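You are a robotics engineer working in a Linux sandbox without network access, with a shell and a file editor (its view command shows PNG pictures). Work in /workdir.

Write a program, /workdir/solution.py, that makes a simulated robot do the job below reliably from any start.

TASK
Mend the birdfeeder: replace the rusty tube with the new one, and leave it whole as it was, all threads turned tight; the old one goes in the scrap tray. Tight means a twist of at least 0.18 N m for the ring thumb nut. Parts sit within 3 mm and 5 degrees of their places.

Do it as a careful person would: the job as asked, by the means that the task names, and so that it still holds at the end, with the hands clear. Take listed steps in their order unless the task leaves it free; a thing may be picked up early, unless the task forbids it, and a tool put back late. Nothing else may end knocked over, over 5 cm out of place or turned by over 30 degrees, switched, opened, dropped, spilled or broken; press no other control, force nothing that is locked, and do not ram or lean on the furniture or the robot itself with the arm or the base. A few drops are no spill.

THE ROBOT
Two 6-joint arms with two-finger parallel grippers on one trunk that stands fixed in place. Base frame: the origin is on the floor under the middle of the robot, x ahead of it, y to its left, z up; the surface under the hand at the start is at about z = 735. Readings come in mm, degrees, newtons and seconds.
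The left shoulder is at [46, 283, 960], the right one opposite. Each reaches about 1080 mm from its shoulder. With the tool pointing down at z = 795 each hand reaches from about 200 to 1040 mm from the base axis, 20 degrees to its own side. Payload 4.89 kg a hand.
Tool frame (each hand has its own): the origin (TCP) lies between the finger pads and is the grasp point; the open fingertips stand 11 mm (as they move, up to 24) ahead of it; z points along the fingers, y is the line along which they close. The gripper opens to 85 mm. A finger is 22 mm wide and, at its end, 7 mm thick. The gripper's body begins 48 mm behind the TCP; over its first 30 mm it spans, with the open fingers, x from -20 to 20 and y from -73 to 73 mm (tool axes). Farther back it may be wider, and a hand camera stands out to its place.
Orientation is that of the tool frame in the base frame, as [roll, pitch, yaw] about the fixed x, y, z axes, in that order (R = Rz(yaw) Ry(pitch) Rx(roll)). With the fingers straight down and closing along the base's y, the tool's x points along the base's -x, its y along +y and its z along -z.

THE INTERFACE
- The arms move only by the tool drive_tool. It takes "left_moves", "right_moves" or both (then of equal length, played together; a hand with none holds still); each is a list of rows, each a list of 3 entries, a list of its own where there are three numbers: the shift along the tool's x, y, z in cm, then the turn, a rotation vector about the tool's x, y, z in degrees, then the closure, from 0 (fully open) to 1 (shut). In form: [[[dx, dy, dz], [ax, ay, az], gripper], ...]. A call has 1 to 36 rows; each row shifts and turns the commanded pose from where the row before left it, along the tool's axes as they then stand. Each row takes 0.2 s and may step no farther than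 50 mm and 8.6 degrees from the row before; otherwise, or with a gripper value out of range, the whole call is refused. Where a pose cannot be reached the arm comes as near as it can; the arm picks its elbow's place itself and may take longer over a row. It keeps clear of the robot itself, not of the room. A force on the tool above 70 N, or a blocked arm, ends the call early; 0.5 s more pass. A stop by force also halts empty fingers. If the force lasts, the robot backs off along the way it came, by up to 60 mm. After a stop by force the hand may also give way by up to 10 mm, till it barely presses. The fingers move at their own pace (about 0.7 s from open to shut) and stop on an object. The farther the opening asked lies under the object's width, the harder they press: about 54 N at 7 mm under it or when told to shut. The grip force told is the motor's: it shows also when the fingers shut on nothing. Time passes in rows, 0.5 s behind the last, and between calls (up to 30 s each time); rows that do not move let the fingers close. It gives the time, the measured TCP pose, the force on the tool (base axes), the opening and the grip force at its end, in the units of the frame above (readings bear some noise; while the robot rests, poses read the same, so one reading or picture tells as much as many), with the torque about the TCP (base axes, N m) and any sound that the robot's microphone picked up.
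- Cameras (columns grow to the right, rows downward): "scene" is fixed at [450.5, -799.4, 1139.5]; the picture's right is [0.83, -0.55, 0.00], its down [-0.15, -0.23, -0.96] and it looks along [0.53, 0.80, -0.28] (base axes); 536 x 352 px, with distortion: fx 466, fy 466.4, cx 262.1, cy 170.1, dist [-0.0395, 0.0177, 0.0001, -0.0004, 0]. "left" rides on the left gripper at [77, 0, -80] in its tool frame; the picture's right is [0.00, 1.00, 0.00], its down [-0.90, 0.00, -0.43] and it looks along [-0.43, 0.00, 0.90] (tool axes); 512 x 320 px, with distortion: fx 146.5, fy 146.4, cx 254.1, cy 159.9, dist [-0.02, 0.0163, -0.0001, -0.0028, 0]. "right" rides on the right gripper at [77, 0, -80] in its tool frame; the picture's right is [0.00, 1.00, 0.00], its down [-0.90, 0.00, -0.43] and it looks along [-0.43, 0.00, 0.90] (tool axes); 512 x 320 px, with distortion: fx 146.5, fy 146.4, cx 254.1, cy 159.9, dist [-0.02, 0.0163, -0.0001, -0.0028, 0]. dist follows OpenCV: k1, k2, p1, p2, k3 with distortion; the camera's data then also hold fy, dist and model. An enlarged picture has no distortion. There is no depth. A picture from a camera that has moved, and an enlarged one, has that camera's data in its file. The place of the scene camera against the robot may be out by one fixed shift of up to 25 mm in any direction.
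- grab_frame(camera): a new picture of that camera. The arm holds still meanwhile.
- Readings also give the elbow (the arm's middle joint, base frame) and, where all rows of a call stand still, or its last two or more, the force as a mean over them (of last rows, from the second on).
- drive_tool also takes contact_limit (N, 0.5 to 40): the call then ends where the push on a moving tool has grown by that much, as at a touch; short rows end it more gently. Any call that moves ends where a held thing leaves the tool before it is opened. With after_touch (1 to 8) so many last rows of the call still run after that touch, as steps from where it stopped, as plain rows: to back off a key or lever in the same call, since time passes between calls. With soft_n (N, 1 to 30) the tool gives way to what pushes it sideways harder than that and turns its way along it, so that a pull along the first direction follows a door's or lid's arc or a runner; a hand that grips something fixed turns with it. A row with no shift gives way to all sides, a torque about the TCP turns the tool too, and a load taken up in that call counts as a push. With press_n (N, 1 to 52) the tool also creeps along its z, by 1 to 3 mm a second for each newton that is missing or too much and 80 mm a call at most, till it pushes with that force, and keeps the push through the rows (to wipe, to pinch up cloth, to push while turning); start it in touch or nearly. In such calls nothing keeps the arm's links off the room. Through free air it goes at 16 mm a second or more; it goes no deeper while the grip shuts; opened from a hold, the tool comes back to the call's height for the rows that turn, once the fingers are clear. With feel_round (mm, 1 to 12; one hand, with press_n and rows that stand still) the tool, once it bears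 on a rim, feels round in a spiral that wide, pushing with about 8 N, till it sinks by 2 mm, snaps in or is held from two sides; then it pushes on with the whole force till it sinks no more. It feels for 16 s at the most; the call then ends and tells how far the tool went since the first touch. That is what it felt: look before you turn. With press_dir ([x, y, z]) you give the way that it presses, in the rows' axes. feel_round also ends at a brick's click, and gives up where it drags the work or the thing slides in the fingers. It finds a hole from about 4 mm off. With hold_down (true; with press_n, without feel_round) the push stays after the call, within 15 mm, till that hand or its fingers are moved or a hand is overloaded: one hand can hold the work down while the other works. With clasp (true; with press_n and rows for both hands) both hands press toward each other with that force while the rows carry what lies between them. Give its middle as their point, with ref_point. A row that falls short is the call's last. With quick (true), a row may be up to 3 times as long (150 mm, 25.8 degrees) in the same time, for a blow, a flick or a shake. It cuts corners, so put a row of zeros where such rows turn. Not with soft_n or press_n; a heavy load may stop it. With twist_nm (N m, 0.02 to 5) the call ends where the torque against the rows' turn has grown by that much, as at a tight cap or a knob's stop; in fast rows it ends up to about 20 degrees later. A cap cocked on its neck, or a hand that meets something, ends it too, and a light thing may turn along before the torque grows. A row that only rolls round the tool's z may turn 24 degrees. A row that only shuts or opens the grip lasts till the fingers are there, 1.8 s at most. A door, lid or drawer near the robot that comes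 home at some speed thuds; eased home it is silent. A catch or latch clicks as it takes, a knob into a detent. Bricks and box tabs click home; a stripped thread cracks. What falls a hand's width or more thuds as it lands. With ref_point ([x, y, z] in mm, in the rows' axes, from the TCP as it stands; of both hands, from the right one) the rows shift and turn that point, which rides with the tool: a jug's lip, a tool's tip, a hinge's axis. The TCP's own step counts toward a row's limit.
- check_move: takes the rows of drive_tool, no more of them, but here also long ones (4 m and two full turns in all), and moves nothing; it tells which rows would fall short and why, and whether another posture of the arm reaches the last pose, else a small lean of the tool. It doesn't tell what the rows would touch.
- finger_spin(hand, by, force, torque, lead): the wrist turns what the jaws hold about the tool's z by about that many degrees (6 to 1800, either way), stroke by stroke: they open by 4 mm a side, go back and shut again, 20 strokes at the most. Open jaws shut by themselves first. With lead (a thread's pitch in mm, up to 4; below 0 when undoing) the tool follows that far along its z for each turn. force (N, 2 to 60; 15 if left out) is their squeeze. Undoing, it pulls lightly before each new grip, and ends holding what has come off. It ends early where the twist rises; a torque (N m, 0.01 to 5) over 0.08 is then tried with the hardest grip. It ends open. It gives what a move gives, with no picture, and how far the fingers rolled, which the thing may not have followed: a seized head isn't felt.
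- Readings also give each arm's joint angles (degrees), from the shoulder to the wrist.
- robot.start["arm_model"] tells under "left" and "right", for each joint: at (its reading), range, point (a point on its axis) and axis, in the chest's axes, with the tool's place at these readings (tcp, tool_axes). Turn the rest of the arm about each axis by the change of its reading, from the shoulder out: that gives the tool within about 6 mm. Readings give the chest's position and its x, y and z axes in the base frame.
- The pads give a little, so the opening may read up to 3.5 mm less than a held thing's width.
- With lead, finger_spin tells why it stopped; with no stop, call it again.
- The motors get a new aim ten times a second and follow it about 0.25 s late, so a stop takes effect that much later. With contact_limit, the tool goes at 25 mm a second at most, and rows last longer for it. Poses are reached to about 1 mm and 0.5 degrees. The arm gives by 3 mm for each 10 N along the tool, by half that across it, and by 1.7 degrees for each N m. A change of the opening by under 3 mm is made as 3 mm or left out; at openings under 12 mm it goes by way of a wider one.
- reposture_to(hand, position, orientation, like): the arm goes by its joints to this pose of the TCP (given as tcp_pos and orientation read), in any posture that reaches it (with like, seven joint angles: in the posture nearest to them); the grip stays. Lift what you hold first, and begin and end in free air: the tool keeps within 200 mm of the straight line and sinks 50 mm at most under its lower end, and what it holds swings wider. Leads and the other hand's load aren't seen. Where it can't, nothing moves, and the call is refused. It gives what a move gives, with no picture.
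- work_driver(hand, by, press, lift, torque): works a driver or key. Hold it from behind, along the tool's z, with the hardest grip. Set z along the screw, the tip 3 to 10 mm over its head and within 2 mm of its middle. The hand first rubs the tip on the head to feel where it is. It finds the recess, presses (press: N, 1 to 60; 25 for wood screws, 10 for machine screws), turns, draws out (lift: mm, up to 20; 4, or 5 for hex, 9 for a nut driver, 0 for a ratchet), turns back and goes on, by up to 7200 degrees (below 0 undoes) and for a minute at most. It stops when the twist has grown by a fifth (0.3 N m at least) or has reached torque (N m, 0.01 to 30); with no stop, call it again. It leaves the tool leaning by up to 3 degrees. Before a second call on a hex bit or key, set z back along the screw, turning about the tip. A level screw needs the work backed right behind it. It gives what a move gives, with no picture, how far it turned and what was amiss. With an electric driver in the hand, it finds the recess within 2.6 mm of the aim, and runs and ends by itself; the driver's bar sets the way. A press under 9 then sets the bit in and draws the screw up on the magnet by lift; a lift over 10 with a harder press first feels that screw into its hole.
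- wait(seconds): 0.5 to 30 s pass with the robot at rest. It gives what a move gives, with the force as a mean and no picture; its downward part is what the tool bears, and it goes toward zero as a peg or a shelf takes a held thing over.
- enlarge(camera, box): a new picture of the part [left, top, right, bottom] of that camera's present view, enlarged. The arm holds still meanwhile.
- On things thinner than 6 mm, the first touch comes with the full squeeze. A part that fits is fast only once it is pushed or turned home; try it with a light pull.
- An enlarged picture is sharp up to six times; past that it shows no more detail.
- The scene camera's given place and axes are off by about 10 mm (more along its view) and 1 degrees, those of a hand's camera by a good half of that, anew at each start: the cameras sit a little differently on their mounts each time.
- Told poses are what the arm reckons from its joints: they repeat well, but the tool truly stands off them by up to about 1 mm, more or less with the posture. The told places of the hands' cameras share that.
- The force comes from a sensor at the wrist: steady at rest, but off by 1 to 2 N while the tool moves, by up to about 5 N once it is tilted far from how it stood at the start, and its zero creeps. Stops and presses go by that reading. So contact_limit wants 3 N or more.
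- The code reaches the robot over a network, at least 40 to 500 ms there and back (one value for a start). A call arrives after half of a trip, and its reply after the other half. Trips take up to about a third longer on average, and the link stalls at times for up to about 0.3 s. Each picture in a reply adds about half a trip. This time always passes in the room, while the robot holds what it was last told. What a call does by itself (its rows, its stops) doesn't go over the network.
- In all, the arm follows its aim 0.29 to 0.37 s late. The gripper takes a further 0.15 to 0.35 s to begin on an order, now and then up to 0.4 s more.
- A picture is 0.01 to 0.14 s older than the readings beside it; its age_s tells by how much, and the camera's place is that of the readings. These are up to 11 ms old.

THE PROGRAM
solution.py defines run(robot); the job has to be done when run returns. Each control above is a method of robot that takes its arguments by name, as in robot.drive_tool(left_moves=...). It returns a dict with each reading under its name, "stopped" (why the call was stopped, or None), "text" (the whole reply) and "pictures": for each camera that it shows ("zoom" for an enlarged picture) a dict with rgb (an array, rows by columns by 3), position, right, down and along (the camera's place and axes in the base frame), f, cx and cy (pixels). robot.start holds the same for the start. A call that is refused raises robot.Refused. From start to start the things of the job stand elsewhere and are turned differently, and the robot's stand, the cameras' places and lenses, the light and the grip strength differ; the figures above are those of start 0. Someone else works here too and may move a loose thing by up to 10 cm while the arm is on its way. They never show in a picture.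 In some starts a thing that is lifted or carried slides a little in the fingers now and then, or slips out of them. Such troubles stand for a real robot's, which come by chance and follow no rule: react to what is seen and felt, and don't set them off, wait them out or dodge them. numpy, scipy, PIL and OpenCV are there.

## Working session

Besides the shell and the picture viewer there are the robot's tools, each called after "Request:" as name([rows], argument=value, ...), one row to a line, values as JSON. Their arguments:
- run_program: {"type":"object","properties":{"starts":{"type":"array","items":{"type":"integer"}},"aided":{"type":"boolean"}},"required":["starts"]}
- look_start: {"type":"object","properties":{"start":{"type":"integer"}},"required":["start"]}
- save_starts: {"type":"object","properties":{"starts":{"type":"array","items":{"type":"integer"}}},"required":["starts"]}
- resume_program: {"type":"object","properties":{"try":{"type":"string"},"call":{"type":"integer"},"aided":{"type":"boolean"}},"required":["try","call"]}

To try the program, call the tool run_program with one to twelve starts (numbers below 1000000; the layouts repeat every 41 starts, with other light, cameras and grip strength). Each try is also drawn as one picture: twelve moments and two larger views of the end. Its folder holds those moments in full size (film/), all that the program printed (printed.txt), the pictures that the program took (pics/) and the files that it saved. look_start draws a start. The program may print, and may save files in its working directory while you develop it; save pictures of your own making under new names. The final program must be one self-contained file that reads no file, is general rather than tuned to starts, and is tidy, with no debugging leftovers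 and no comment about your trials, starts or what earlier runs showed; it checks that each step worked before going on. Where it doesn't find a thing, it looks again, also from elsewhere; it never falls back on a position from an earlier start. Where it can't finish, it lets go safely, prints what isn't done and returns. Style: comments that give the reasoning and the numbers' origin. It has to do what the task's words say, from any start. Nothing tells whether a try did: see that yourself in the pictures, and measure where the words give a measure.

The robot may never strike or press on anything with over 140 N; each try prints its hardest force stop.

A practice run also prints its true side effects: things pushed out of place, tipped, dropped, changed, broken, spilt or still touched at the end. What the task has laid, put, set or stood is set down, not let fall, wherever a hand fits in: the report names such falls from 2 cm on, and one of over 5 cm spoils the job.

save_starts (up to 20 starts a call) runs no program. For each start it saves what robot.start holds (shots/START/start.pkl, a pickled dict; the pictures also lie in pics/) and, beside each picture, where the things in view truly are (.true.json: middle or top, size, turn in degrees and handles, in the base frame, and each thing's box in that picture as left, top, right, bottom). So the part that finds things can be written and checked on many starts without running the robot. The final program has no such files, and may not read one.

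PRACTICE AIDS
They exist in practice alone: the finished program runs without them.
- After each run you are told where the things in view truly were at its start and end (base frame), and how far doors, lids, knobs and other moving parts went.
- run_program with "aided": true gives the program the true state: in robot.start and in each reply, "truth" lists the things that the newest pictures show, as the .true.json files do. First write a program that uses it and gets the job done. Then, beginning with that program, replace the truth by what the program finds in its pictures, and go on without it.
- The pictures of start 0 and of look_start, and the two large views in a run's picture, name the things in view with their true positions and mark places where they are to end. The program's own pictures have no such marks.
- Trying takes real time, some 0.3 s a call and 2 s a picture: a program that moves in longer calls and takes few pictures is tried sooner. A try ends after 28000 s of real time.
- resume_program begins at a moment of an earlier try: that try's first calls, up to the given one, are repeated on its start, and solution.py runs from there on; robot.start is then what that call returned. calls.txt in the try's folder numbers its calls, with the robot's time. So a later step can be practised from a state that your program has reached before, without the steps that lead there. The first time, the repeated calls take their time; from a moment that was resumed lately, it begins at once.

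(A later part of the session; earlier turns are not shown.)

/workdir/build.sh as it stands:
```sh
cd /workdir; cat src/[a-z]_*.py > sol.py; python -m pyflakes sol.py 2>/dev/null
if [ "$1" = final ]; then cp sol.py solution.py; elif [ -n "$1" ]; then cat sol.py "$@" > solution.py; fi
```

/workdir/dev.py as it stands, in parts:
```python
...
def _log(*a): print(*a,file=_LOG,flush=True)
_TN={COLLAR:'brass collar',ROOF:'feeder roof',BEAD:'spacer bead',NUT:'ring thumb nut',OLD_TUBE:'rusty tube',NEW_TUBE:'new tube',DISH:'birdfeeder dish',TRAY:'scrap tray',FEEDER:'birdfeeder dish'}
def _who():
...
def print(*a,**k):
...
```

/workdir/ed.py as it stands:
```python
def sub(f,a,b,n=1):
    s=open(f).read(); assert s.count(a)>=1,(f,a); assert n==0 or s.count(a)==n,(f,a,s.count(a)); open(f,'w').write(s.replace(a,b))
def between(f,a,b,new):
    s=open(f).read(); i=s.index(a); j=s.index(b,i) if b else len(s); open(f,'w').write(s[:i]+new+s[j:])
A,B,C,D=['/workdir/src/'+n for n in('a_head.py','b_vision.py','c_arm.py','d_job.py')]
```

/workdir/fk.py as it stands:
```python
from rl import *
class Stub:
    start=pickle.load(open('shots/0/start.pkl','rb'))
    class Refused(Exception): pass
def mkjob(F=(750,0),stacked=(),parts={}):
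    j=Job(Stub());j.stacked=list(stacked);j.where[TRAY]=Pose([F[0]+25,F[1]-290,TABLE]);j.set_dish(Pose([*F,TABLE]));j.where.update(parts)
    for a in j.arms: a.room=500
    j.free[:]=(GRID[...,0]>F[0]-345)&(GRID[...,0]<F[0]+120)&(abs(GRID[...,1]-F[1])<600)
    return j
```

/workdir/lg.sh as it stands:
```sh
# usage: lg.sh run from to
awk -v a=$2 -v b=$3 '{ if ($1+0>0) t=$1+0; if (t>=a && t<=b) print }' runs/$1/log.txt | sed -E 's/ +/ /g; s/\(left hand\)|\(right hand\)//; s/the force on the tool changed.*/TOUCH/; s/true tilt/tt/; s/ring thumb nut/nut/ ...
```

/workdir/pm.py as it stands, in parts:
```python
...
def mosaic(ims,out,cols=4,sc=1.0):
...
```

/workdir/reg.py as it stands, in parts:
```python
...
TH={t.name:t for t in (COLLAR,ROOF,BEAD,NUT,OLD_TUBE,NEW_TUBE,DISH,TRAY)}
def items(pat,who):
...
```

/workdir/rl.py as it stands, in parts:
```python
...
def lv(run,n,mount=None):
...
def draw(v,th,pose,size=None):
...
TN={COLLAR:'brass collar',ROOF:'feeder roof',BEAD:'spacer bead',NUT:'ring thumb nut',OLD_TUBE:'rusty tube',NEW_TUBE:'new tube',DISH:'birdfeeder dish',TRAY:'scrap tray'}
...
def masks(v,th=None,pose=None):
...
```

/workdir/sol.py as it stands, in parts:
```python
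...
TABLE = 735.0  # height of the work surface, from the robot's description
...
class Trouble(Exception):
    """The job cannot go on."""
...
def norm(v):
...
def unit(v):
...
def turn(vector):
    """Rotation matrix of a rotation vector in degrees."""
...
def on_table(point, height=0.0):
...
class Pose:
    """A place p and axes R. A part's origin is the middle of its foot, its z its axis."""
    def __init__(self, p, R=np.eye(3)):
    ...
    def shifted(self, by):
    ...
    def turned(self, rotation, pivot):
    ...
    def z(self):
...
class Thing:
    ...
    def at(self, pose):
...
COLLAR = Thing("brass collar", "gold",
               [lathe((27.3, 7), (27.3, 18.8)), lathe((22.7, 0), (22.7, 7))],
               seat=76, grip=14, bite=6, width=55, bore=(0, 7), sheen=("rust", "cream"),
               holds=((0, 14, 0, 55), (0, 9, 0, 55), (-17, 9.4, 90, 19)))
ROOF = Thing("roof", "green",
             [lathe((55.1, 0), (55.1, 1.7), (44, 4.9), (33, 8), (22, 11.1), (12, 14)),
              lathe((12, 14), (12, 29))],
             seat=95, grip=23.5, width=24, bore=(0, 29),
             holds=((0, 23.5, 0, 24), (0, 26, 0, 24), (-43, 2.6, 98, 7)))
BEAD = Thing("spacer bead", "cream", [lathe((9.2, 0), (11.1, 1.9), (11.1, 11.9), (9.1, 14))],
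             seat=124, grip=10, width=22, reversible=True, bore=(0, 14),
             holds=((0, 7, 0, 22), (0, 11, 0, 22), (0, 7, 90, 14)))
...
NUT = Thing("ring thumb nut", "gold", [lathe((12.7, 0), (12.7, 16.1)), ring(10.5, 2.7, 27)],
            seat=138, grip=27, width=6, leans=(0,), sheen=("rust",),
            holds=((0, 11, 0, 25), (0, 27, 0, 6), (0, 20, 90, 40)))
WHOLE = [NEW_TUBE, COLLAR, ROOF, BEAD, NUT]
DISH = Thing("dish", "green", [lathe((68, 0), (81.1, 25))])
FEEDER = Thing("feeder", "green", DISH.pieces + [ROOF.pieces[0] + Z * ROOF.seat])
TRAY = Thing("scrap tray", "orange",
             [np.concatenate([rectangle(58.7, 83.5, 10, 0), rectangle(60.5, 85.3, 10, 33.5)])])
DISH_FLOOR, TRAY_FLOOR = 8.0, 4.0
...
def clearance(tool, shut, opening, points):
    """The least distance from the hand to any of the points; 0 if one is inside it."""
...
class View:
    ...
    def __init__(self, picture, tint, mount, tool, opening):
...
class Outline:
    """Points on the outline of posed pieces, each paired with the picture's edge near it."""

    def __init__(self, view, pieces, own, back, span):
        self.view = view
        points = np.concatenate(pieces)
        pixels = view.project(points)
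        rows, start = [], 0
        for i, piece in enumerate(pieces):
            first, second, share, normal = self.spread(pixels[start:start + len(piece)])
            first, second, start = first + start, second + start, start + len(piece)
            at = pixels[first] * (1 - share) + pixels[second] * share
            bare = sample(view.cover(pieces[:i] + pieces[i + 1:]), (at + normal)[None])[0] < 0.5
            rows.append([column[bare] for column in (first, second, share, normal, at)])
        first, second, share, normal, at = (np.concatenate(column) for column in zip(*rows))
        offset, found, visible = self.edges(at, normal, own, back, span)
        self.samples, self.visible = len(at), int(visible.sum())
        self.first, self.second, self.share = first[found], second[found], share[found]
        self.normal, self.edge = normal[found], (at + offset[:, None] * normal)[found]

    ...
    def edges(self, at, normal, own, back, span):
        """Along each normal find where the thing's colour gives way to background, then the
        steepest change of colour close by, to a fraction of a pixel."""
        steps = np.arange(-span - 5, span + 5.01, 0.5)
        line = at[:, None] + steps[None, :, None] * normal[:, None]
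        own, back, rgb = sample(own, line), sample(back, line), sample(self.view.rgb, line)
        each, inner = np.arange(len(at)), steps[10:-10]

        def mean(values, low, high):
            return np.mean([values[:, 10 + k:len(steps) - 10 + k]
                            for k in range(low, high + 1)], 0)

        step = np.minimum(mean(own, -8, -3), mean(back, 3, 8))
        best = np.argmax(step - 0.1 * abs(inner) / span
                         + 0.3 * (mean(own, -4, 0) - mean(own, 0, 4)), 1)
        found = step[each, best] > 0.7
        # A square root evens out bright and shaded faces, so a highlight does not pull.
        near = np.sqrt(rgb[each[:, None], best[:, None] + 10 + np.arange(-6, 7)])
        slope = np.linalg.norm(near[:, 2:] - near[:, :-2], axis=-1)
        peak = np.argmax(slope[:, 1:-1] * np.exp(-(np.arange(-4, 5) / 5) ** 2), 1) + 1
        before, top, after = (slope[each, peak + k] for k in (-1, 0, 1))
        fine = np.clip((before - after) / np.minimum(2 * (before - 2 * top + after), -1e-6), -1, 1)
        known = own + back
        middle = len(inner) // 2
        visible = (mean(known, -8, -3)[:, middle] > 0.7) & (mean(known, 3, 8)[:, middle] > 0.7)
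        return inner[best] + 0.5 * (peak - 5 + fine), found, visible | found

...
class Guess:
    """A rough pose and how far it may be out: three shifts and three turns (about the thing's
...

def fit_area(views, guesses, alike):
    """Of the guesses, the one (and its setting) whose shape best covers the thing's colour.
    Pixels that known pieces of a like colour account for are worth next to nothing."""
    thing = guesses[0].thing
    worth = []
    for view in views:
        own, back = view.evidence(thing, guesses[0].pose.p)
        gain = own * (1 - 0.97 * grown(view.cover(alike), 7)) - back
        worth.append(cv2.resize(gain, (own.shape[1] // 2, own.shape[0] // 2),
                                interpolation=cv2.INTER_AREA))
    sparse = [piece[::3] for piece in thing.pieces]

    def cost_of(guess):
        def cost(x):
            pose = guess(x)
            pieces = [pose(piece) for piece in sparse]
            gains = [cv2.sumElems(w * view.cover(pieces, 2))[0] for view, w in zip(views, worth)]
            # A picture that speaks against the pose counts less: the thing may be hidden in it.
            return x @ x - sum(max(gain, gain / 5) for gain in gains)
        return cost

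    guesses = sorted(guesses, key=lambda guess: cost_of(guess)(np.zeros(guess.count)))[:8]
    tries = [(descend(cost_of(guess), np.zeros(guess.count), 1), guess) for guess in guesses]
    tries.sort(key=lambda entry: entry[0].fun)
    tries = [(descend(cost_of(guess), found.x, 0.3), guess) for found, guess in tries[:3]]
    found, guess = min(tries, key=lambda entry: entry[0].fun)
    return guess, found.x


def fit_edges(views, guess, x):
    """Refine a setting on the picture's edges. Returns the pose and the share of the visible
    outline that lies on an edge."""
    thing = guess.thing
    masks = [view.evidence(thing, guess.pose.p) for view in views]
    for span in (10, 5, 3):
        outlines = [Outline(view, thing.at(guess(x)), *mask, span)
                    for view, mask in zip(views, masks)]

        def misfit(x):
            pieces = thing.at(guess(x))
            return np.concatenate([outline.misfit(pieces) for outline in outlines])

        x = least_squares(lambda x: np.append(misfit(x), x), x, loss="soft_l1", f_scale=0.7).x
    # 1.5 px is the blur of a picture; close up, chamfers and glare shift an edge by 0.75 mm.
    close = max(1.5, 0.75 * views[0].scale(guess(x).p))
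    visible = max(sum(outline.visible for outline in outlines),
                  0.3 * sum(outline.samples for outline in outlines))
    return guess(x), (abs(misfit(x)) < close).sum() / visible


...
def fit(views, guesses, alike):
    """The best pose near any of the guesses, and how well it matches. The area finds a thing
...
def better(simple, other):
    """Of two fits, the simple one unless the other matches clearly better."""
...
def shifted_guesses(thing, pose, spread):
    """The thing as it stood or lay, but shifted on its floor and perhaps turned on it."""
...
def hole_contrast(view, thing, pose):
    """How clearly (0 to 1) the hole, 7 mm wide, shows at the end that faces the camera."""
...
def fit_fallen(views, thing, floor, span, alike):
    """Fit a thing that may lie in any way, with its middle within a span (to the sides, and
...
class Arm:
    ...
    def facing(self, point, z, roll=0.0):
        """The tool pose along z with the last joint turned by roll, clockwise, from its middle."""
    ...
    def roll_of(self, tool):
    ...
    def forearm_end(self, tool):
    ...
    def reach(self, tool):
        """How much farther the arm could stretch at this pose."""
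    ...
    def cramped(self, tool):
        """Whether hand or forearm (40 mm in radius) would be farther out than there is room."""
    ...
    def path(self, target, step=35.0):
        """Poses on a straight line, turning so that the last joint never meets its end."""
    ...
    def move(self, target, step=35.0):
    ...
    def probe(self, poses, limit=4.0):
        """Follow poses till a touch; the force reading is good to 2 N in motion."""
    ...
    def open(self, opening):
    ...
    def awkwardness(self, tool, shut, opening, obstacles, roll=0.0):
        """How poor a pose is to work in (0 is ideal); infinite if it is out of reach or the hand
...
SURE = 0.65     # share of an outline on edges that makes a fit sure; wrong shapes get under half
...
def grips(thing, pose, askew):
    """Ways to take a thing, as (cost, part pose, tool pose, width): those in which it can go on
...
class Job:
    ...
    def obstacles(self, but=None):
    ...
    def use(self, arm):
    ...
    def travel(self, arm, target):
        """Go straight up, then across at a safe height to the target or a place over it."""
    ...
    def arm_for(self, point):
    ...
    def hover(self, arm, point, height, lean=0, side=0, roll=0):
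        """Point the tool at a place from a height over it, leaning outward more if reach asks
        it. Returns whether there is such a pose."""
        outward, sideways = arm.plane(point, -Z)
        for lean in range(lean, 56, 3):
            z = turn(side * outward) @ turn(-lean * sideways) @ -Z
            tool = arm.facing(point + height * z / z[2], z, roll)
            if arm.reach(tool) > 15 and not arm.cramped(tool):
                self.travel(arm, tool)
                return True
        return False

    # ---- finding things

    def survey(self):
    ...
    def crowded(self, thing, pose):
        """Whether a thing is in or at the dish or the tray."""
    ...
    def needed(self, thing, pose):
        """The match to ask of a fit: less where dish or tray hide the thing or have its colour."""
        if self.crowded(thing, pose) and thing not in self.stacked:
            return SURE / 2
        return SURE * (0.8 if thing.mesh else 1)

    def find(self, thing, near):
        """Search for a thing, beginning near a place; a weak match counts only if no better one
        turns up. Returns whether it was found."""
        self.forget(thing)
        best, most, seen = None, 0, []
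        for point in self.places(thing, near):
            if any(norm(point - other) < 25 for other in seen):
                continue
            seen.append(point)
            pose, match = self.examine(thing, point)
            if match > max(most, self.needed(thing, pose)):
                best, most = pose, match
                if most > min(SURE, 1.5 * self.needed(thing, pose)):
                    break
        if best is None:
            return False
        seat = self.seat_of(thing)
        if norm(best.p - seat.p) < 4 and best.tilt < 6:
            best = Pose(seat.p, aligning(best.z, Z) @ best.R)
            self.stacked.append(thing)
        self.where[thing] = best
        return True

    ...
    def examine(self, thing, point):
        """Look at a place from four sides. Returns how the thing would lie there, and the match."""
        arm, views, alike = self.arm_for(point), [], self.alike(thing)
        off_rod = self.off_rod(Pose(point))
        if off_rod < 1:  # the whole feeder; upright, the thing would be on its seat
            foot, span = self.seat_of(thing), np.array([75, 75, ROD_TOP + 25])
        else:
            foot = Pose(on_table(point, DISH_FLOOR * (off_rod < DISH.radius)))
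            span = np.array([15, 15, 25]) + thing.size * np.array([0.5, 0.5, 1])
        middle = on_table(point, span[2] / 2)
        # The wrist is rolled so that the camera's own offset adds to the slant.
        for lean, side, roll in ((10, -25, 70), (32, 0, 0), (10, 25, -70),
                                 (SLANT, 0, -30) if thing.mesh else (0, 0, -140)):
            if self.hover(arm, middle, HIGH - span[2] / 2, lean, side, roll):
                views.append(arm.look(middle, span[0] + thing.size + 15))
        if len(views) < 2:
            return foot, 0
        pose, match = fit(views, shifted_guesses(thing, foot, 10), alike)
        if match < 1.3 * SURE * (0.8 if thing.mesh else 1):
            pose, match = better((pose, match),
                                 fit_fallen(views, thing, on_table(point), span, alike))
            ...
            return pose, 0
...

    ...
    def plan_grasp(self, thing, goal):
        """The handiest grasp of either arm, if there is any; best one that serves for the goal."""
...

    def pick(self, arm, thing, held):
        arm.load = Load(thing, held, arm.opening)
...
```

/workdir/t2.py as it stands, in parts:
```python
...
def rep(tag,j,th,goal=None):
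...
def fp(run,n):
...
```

```bash
cd /workdir; export OMP_NUM_THREADS=1; cat > t.py <<'E'
from rl import *
ims=[]
for run,n0 in (('017_start1',45),('017_start13',60),('017_start13',68)):
    for n in range(n0,n0+4):
        v,d=lv(run,n);im=(255*(v.rgb/255)**0.8).astype(np.uint8)[::-1,::-1]
        ims.append((f'{run[4:]} {n}',im[:,66:446]))
mosaic(ims,'v/a.png',4,1)
E
python t.py; sh lg.sh 017_start13 440 480 | grep -v "hover\|fit_fallen" | cut -c1-170
```

```text
 FIT v64+0 see<confirm<recover collar [693.9 306. 735. ] tilt 0.0 yaw 20 match 0.77 err [0.9 -1. 0.4] tt 0 yaw -73.0 #69
 458.7 l travel<take<step n18 [768.9 224. 915.9] [-171. -50.3 -75.2] F [-3.6 -1.5 0. ] Mz 0.37 w 76.2 0.1 j 107.9 
 FIT v65+0 see<take<step new tube [807.8 133.3 772.3] tilt 85.9 yaw -3 match 0.87 err [0.3 -2. -1.1] tt 95 yaw 16.0 #70
 461.4 l move<take<step n4 [771.6 223. 809.9] [-171.4 -50.6 -76.7] F [-3.7 -1.5 -0.6] Mz 0.4 w 76.2 0.1 j 105.3 
 FIT v66+0 see<take<step new tube [809.6 133.7 772.3] tilt 85.9 yaw -3 match 0.88 err [1.8 -1.7 -1.1] tt 95 yaw 16.0 #71
 463.5 l move<settle<take n1 [772.8 223.5 808.5] [-171.5 -50.6 -76.1] F [-3.6 -1.1 0.6] Mz 0.38 w 76.2 0.0 j 106.1 
 464.7 l move<settle<take n1 [772.8 223.5 808.6] [-171.5 -50.6 -76.1] F [-3.8 -1.5 0.1] Mz 0.41 w 76.2 0.1 j 106.1 
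 467.5 l probe<take<step n9 [787.4 192.2 781.8] [-170.8 -50.5 -76.7] F [-3.6 -1.4 0.2] Mz 0.37 w 76.2 0.1 j 110.2 
 FIT v67+0 see<take<step new tube [807.4 133.5 772.3] tilt 85.9 yaw -3 match 0.74 err [-0.4 -2. -1.1] tt 95 yaw 16.0 #72
 471.0 l close<take<step n1 [787. 192.5 781.6] [-170.8 -50.5 -76.7] F [-3.4 -1.7 -0.6] Mz 0.36 w 53.8 42.7 j 110.1 
 473.4 l move<rise<take n10 [786.4 192.6 900.6] [-170.8 -50.5 -76.7] F [-3.2 -2. -0.1] Mz 0.36 w 33.6 1.6 j 110.3 row 9 : the held thing left the tool; the commanded pose
 475.6 l open<release<move n1 [786.3 192.5 900.6] [-170.7 -50.5 -76.7] F [-3.1 -2.2 -0.2] Mz 0.36 w 76.5 0.1 j 110.3 
PRINT Trying again: the new tube slipped from the fingers.
 477.2 l move<withdraw<let_go n3 [771.4 224.2 928.6] [-170.7 -50.5 -76.8] F [-3. -2. -0.8] Mz 0.34 w 76.5 0.1 j 106.0 
```

View /workdir/v/a.png

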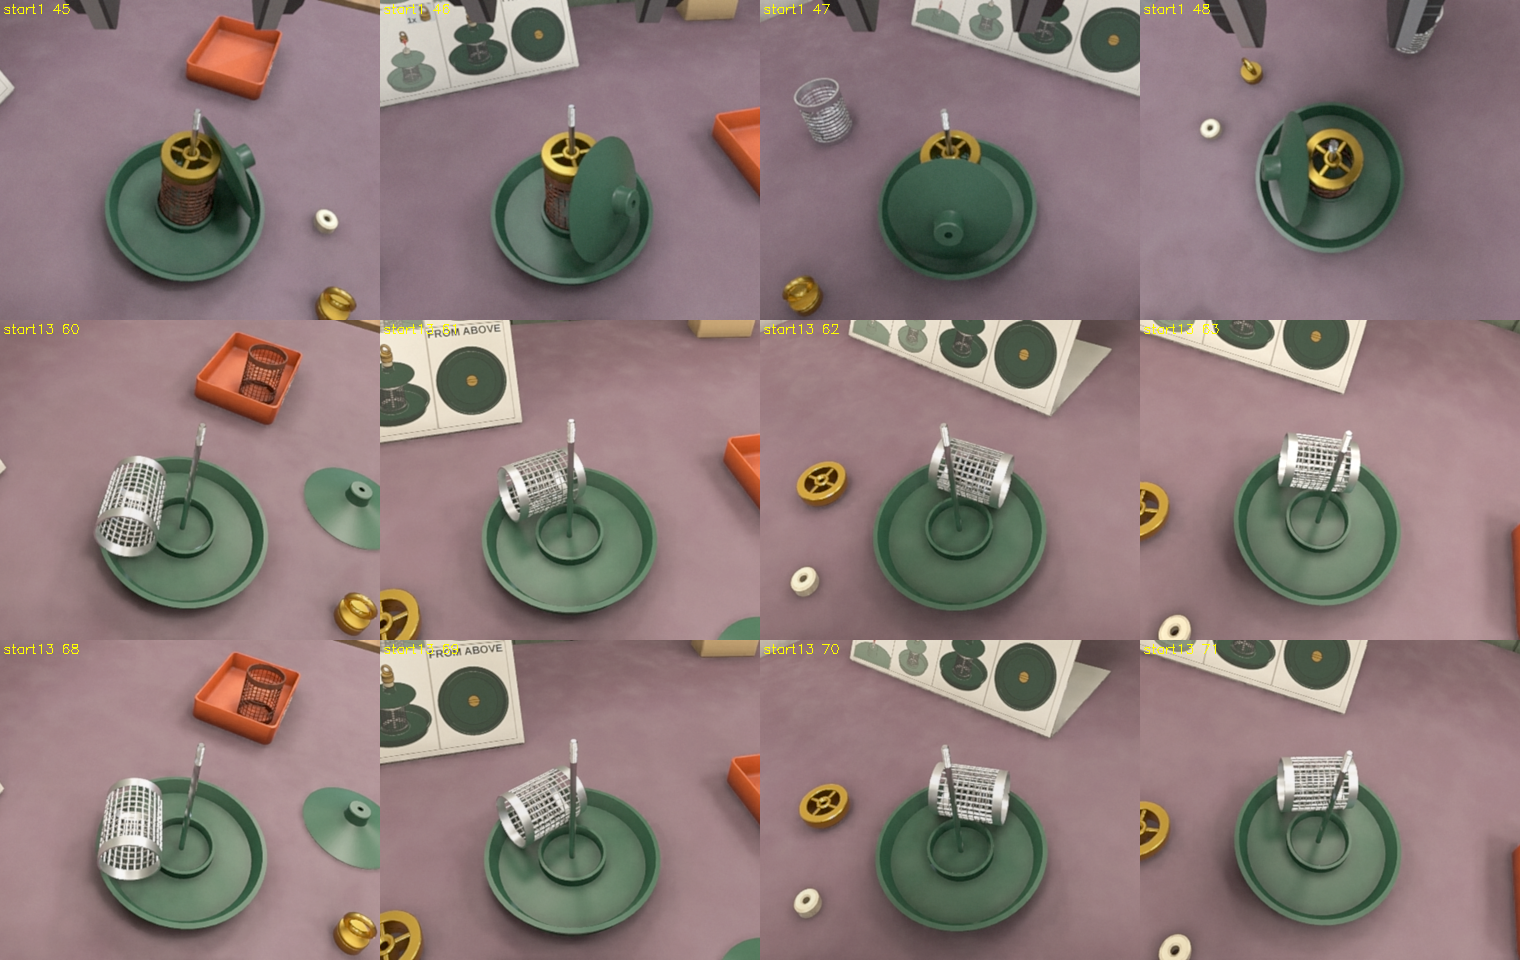

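```bash
cd /workdir; export OMP_NUM_THREADS=1; cat > t.py <<'E'
from reg import *
import sol,re
src=open('sol.py').read()
run,n='017_start1',45
vs=[lv(run,n+i) for i in range(4)];d=vs[-1][1];views=[x for x,_ in vs]
alike=[np.float64(a) for a in pickle.load(open(f'runs/{run}/f043.pkl','rb'))['alike']]
print(d['truth']['feeder roof'])
for w in ('0.97','0.995','1.0'):
    ns={};exec(src.replace('1 - 0.97 *','1 - '+w+' *'),sol.__dict__) if 0 else None
    code=src[src.index('def fit_area'):src.index('def fit_edges')].replace('0.97',w);exec(code,sol.__dict__)
    p,m=sol.fit_fallen(views,ROOF,on_table(d['point']),np.array([75,75,172]),alike)
    print(w,m,p.tilt,p(ROOF.middle)-d['truth']['feeder roof']['centre'],p(ROOF.points)[:,2].min()-TABLE)
ims=[('',draw(v,ROOF,p)[:,66:446]) for v in views]+[('',masks(v,ROOF,p)[:,66:446]) for v in views]
mosaic(ims,'v/a.png',4,1)
E
python t.py; cat > t3.py <<'E'
from t2 import *
import collections
p=fp('017_start2',43);print(p.p,p.z)
j=mkjob((850,100),WHOLE[:2],{ROOF:p,BEAD:Pose([706,53,TABLE]),NUT:Pose([695,137,TABLE])})
ob=j.obstacles(ROOF)
for c,part,t,w in sorted(grips(ROOF,p,True),key=lambda x:x[0])[:40:3]:
    print(round(c,1),t.p,t.z*10,'gap %.0f'%clearance(t,w,w+10,ob),[(round(a.reach(t)),a.cramped(t),round(a.roll_of(t)),round(a.forearm_end(t)[2]-TABLE)) for a in j.arms])
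E
python t3.py
```

```text
{'name': 'feeder roof', 'centre': [811.0, 66.0, 801.0], 'size': [110.0, 110.0, 29.0], 'yaw': -64.0, 'tilt': 71, 'foot_top_z': [723.0, 879.0]}
0.97 0.33618233618233617 147.23543576989522 [  3.7  58.2 -80.4] -33.421491820525034
0.995 0.31486880466472306 33.795822413589846 [ 20.9  55.5 -57.8] -34.5175480184912
1.0 0.31213872832369943 34.18298449453084 [ 22.2  56.6 -58. ] -34.986150143461714
[772.8 204.9 765. ] [ 0.3 -0.4 -0.8]
6.2 [754.2 160.8 778.2] [-5.1  6.6 -5.6] gap 0 [(-29, np.False_, 119, 256), (-3, np.False_, 158, 221)]
6.2 [820.6 210.7 776.9] [-5.   6.6 -5.6] gap 0 [(-66, np.False_, -73, 253), (-83, np.False_, -35, 217)]
6.2 [764.  157.5 783.8] [-5.7  5.9 -5.7] gap 0 [(-46, np.False_, 119, 266), (-35, np.False_, 153, 239)]
6.3 [821.2 200.5 782.7] [-4.2  7.  -5.7] gap 0 [(-52, np.False_, -72, 259), (-52, np.False_, -29, 214)]
6.3 [751.8 159.5 778.4] [-3.6  7.4 -5.7] gap 0 [(2, np.False_, 121, 254), (51, np.False_, 170, 199)]
6.3 [822.5 212.6 777. ] [-6.3  5.4 -5.7] gap 0 [(-87, np.False_, -73, 258), (-135, np.False_, -43, 235)]
6.3 [819.1 189.8 787.7] [-3.4  7.3 -5.9] gap 0 [(-36, np.False_, 110, 263), (-21, np.False_, 158, 209)]
6.4 [761.7 156.  784.1] [-4.2  6.9 -5.9] gap 0 [(-18, np.False_, 120, 265), (20, np.False_, 163, 222)]
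6.4 [786.4 158.6 792.1] [-6.8  4.5 -5.9] gap 0 [(-78, np.False_, -62, 278), (-104, np.False_, -35, 262)]
6.4 [814.1 179.4 791.5] [-2.6  7.6 -5.9] gap 0 [(-18, np.False_, -67, 264), (11, np.False_, -15, 200)]
6.4 [772.8 155.  789. ] [-4.9  6.3 -6.1] gap 0 [(-37, np.False_, -61, 275), (-14, np.False_, -23, 240)]
6.4 [824.2 214.9 776.9] [-7.3  4.  -5.6] gap 0 [(-105, np.False_, -73, 258), (-186, np.False_, -48, 245)]
6.5 [797.7 163.1 794.1] [-7.2  3.7 -5.8] gap 0 [(-92, np.False_, 117, 280), (-139, np.False_, 142, 268)]
6.5 [806.7 169.9 794. ] [-1.7  7.9 -5.9] gap 0 [(3, np.False_, 116, 262), (42, np.False_, 173, 189)]
```

View /workdir/v/a.png

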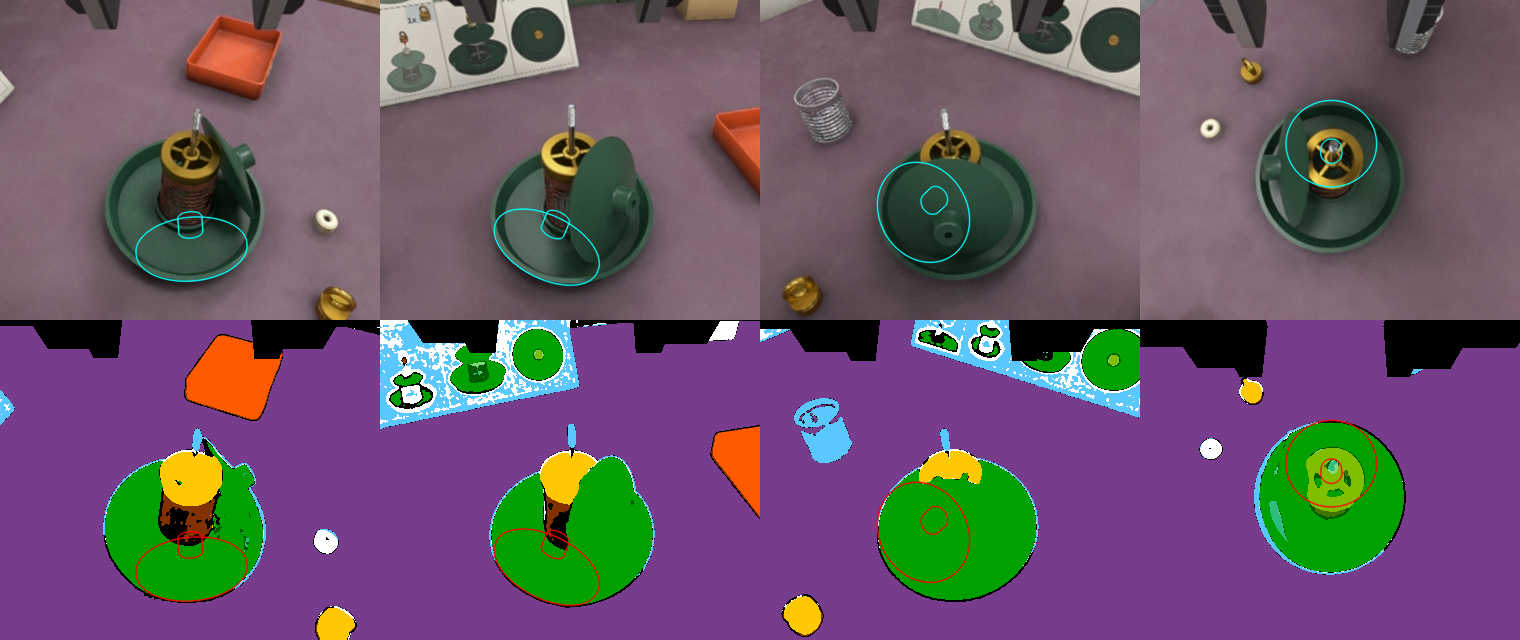

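```bash
cd /workdir; export OMP_NUM_THREADS=1; cat > t.py <<'E'
from ed import *
sub(B,"    def __init__(self, view, pieces, own, back, span):\n        self.view = view\n","    def __init__(self, view, pieces, own, back, span, by_shade=False):\n        self.view, self.by_shade = view, by_shade\n")
sub(B,'''        step = np.minimum(mean(own, -8, -3), mean(back, 3, 8))
''','''        beyond = mean(back, 3, 8)
        if self.by_shade:  # before its own colour, a change of light by 10 percent marks the edge
            light = np.log(rgb.mean(-1) + 4)
            change = np.tanh(abs(mean(light, -4, -1) - mean(light, 1, 4)) / 0.1)
            beyond = np.maximum(beyond, mean(own, 3, 8) * change * 0.95)
        step = np.minimum(mean(own, -8, -3), beyond)
''')
sub(B,"outlines = [Outline(view, thing.at(guess(x)), *mask, span)\n","outlines = [Outline(view, thing.at(guess(x)), *mask, span, by_shade=thing is ROOF)\n")
open(B,'a').write('''

def propped_guesses(dish):
    """A roof that tips off the rod is left standing in the dish, against the collar. Its edge is
    stopped 56 mm from the rod by the dish's wall; the collar's top edge then sets its tilt."""
    tilt = math.degrees(math.atan2(ROOF.seat - DISH_FLOOR, 56 - COLLAR.radius))
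    pose = Pose((56, 0, DISH_FLOOR), turn(tilt * Y)) @ Pose(-ROOF.radius * X)
    poses = [dish @ Pose(0 * Z, turn(heading * Z)) @ pose for heading in range(0, 360, 6)]
    return [Guess(ROOF, pose, (2, 4, 2, 4, 2, 0), pose.R) for pose in poses]
''')
E
python t.py; sh build.sh; cat > t.py <<'E'
from reg import *
run,n='017_start1',45
ims=[]
for run,n,f in (('017_start1',45,43),('017_start1',71,77),('016_start2',49,41),('017_start2',45,33),('016_start37',50,None)):
    vs=[lv(run,n+i) for i in range(4)];d=vs[-1][1];views=[x for x,_ in vs]
    dish=Pose(on_table(d['point']));alike=DISH.at(dish);t=d['truth']['feeder roof']
    for nm,(p,m) in (('prop',fit(views,propped_guesses(dish),alike)),('seat',fit(views,shifted_guesses(ROOF,dish.shifted(95*Z),10),alike)),('any',fit_fallen(views,ROOF,dish.p,np.array([75,75,172]),alike))):
        print(run,n,nm,'%.2f'%m,'tilt %.0f'%p.tilt,t['tilt'],p(ROOF.middle)-t['centre'],'low %.0f'%(p(ROOF.points)[:,2].min()-TABLE),np.round([hole_contrast(v,ROOF,p) for v in views],1))
        if nm=='prop' and n==45 and run=='017_start1':
            ims+=[('',draw(v,ROOF,p)[:,66:446]) for v in views]
            print([round(fit([v],shifted_guesses(ROOF,p,6),alike)[1],2) for v in views],[fit([v],shifted_guesses(ROOF,p,15),alike)[0](ROOF.middle)-t['centre'] for v in views])
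mosaic(ims,'v/a.png',4,1)
E
python t.py
```

```text
017_start1 45 prop 0.87 tilt 71 71 [-1.  -1.1 -0.7] low 8 [0.4 1.  1.  0.2]
[np.float64(0.87), np.float64(0.91), np.float64(0.96), np.float64(0.84)] [array([-1. , -1.2, -0.7]), array([-1.1, -1.2, -0.7]), array([-0.9, -1. , -0.7]), array([-1. , -0.8, -0.7])]
017_start1 45 seat 0.14 tilt 0 71 [40.1 33.2 43.5] low 95 [0.5 0.7 0.7 0.9]
017_start1 45 any 0.57 tilt 63 71 [-2.8 -3.8 -1.4] low 9 [0.1 0.2 1.  0.8]
017_start1 71 prop 0.53 tilt 63 71 [-2.7 -4.3 -1.2] low 9 [0.1 0.1 1.  0.8]
017_start1 71 seat 0.16 tilt 0 71 [40.2 33.  43.5] low 95 [0.8 0.7 0.7 0.9]
017_start1 71 any 0.54 tilt 63 71 [-2.6 -4.3 -1.3] low 9 [0.1 0.2 1.  0.9]
016_start2 49 prop 0.33 tilt 69 148 [ 73.4 -75.8  36.4] low -2 [0.1 0.  0.1 0. ]
016_start2 49 seat 0.17 tilt 0 148 [  54.7 -127.5   91.5] low 95 [0.5 1.  0.9 1. ]
016_start2 49 any 0.36 tilt 49 148 [  49.1 -126.8  -20.8] low -54 [0.9 1.  0.7 1. ]
017_start2 45 prop 0.53 tilt 82 0 [ 59.  -27.3 -55.2] low -3 [0.  0.  0.2 0.1]
017_start2 45 seat 0.81 tilt 0 0 [-0.6  0.6  0.5] low 95 [0.  0.  0.6 0.6]
017_start2 45 any 0.81 tilt 0 0 [-0.6  0.6  1.2] low 95 [0.  0.  1.  0.8]
016_start37 50 prop 0.30 tilt 71 0 [ 47.1  -0.8 -28.7] low 24 [0.1 0.1 0.7 0.2]
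016_start37 50 seat 0.82 tilt 0 0 [1.8 0.2 0.5] low 95 [1.  0.6 1.  1. ]
016_start37 50 any 0.96 tilt 1 0 [1.2 0.1 2.2] low 96 [1.  1.  0.4 0.6]
```

```bash
cd /workdir; export OMP_NUM_THREADS=1; cat > t.py <<'E'
from ed import *
between(B,"def propped_guesses",None,'''def fit_propped(views, dish):
    """Fit a roof that has tipped off the rod and stands in the dish, against the collar. The
    dish's wall stops its edge 56 mm from the rod; the collar's top edge then sets its tilt."""
    tilt = math.degrees(math.atan2(ROOF.seat - DISH_FLOOR, 56 - COLLAR.radius))
    pose = Pose((56, 0, DISH_FLOOR), turn(tilt * Y)) @ Pose(-ROOF.radius * X)
    poses = [dish @ Pose(0 * Z, turn(heading * Z)) @ pose for heading in range(0, 360, 10)]
    return max((fit_edges(views, Guess(ROOF, pose, (2, 4, 2, 4, 2, 0), pose.R), np.zeros(5))
                for pose in poses), key=lambda found: found[1])
''')
sub(D,'''        if match < 1.3 * SURE * (0.8 if thing.mesh else 1):
''','''        if thing is ROOF and off_rod < DISH.radius:
            pose, match = better((pose, match), fit_propped(views, self.where[DISH]))
        if match < 1.3 * SURE * (0.8 if thing.mesh else 1):
''')
between(D,'        """The match to ask of a fit: less',"    def find(",'''        """The match to ask of a fit: less where dish or tray hide the thing. The roof is too big
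        to be hidden, and the dish's own edges make a false one match by up to 0.4."""
        if self.crowded(thing, pose) and thing not in self.stacked:
            return SURE * (0.7 if thing is ROOF else 0.5)
        return SURE * (0.8 if thing.mesh else 1)

''')
E
python t.py; sh build.sh; cat > rf.py <<'E'
# rf.py pattern regex : replay saved fits; compare with logged result and truth
from reg import *
import collections
def fits(pat,who):
    for f in sorted(glob.glob(f'runs/{pat}/log.txt')):
        for l in open(f):
            m=re.match(r'\s*FIT v(\d+)\+(\d) (\S+) (.*?) \[.*match (\S+).*#(\d+)',l)
            if m and re.search(who,m[3]+' '+m[4]): yield f.split('/')[1],int(m[6]),m[3].split('<')[0]+'<'+m[3].split('<')[1]
def load(run,n):
    f=pickle.load(open(f'runs/{run}/f{n:03d}.pkl','rb'));vs=[lv(run,k) for k in f['views']];th=TH.get(f['thing'],FEEDER)
    return f,[v for v,_ in vs],vs[-1][1],th,[Guess(th,Pose(p,R),s,ax) for p,R,s,ax in f['guesses']],[np.float64(a) for a in f['alike']]
def go(c):
    run,n,who=c;f,views,d,th,gs,alike=load(run,n);p,m=fit(views,gs,alike);t=d['truth'].get(TN[th])
    if not t: return None
    e=lambda p:norm((p(th.middle)-t['centre'])[:2 if th in(DISH,TRAY) else 3])
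    return who,run[4:],n,f['m'],m,e(Pose(*f['pose'])),e(p)
if __name__=='__main__':
    G=collections.defaultdict(list)
    for r in Pool(2).map(go,list(fits(sys.argv[1],sys.argv[2]))):
        if r: G[r[0]].append(r)
    np.set_printoptions(precision=2)
    for k,R in G.items():
        a=np.array([r[3:] for r in R])
        print(k,len(R),'match',np.percentile(a[:,0],[0,50]),'->',np.percentile(a[:,1],[0,50]),'err',np.percentile(a[:,2],[50,90,100]),'->',np.percentile(a[:,3],[50,90,100]),[r[1:3] for r in sorted(R,key=lambda r:r[5]-r[6])[:2]])
E
python rf.py '01[67]_start[!2]*' '^(see|check).* roof'; cat > t.py <<'E'
from reg import *
import time
for run,n in (('017_start1',45),('017_start1',71),('016_start2',49),('016_start37',50)):
    vs=[lv(run,n+i) for i in range(4)];d=vs[-1][1];views=[x for x,_ in vs];t=d['truth']['feeder roof'];t0=time.time()
    p,m=fit_propped(views,Pose(on_table(d['point'])));print(run,n,'%.2f'%m,'tilt %.0f'%p.tilt,p(ROOF.middle)-t['centre'],time.time()-t0)
E
python t.py
```

```text
see_load<set_down 22 match [1. 1.] -> [1. 1.] err [0.95 1.76 1.82] -> [0.95 1.76 1.82] [('start0', 37), ('start0', 38)]
see<set_down 11 match [1. 1.] -> [1. 1.] err [1.06 1.25 1.5 ] -> [1.06 1.25 1.5 ] [('start0', 39), ('start17', 42)]
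see<take 33 match [0.76 1.  ] -> [0.98 1.  ] err [0.97 1.37 1.65] -> [0.97 1.37 1.67] [('start6', 77), ('start6', 71)]
see_load<centre 20 match [0.46 0.57] -> [0.79 0.84] err [0.87 1.17 1.58] -> [0.86 1.17 1.42] [('start17', 78), ('start37', 83)]
check_seat<put_on 10 match [0.42 0.46] -> [0.82 0.88] err [1.42 1.74 1.74] -> [1.19 1.57 1.74] [('start37', 85), ('start31', 79)]
017_start1 45 0.87 tilt 71 [-0.9 -1.1 -0.7] 1.4634249210357666
017_start1 71 0.84 tilt 71 [-0.8 -1.3 -0.6] 1.36800217628479
016_start2 49 0.34 tilt 63 [  29.8 -145.2   42.6] 1.3957114219665527
016_start37 50 0.32 tilt 62 [-38.9 -35.9 -45.4] 1.444878339767456
```

```bash
cd /workdir; export OMP_NUM_THREADS=1; cat > t.py <<'E'
from ed import *
sub(D,'''    def pick(self, arm, thing, held):''','''    def roll_roof(self):
        """An upturned roof rests on knob and edge, and can only be taken where the edge is raised.
        If no hand gets there, a fingertip presses it down on another side, so that it rolls round
        the point where its axis meets the table. Returns whether there was a way to do so."""
        lying = self.where[ROOF]
        pivot = lying.p - lying.z * (lying.p[2] - TABLE) / lying.z[2]
        for heading in (60, -60, 120, -120):
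            self.where[ROOF] = lying.turned(turn(heading * Z), pivot)
            point = pivot - 30 * unit(self.where[ROOF].z * (1, 1, 0))
            arm = self.arm_for(point)
            tool = arm.facing(point + 40 * Z, -Z)  # fingertips 16 mm up; the roof stops them first
            if (arm.awkwardness(tool, 12, 12, self.obstacles(but=ROOF)) < math.inf
                    and self.plan_grasp(ROOF, point)):
                self.use(arm)
                self.moving, arm.opening = ROOF, 12
                self.travel(arm, tool)
                arm.move(tool.shifted(55 * Z))
                arm.probe(arm.path(tool, 3))
                return True
        self.where[ROOF] = lying
        return False

    def pick(self, arm, thing, held):''')
sub(D,'''                return False
        raise Trouble(f"the {things[0].name} lies''','''                return False
        if things[0] is ROOF and self.where[ROOF].tilt > 120 and self.roll_roof():
            return False
        raise Trouble(f"the {things[0].name} lies''')
E
python t.py; sh build.sh; cat > t3.py <<'E'
from t2 import *
p=fp('017_start2',43)
j=mkjob((850,100),WHOLE[:2],{ROOF:p,BEAD:Pose([706,53,TABLE]),NUT:Pose([695,137,TABLE])})
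j.travel=lambda a,t:print(a.side,t.p,j.where[ROOF].z);
for a in j.arms: a.move=a.probe=lambda *x:None
print(j.roll_roof())
rep('rolled',j,ROOF)
E
python t3.py; python mkinj.py 2:ROOF:set_down:25 2:NUT:put_on:-60 1:ROOF:set_down:45 1:COLLAR:put_on:-60 1:NUT:put_on:-40 3:NUT:set_down:50 3:OLD_TUBE:scrap:50 3:ROOF:put_on:-60 10:COLLAR:set_down:30 10:NEW_TUBE:put_on:-20 10:BEAD:put_on:-50 11:NUT:set_down:20 11:ROOF:set_down:70 11:COLLAR:put_on:-15 12:COLLAR:set_down:70 12:ROOF:put_on:-15 12:BEAD:put_on:-70 7:OLD_TUBE:scrap:85 7:COLLAR:put_on:-45 7:NUT:put_on:-10 && sh build.sh dev.py inj.py
```

```text
left [796.1 217.  775. ] [-0.2 -0.5 -0.8]
True
rolled left final False w 7 40 lean 51 z [ 4.4  6.3 -6.3] roll 13 alpha 98 0.6s | release tilt 42 lean 56 roll 0 drop 0.0
7
```

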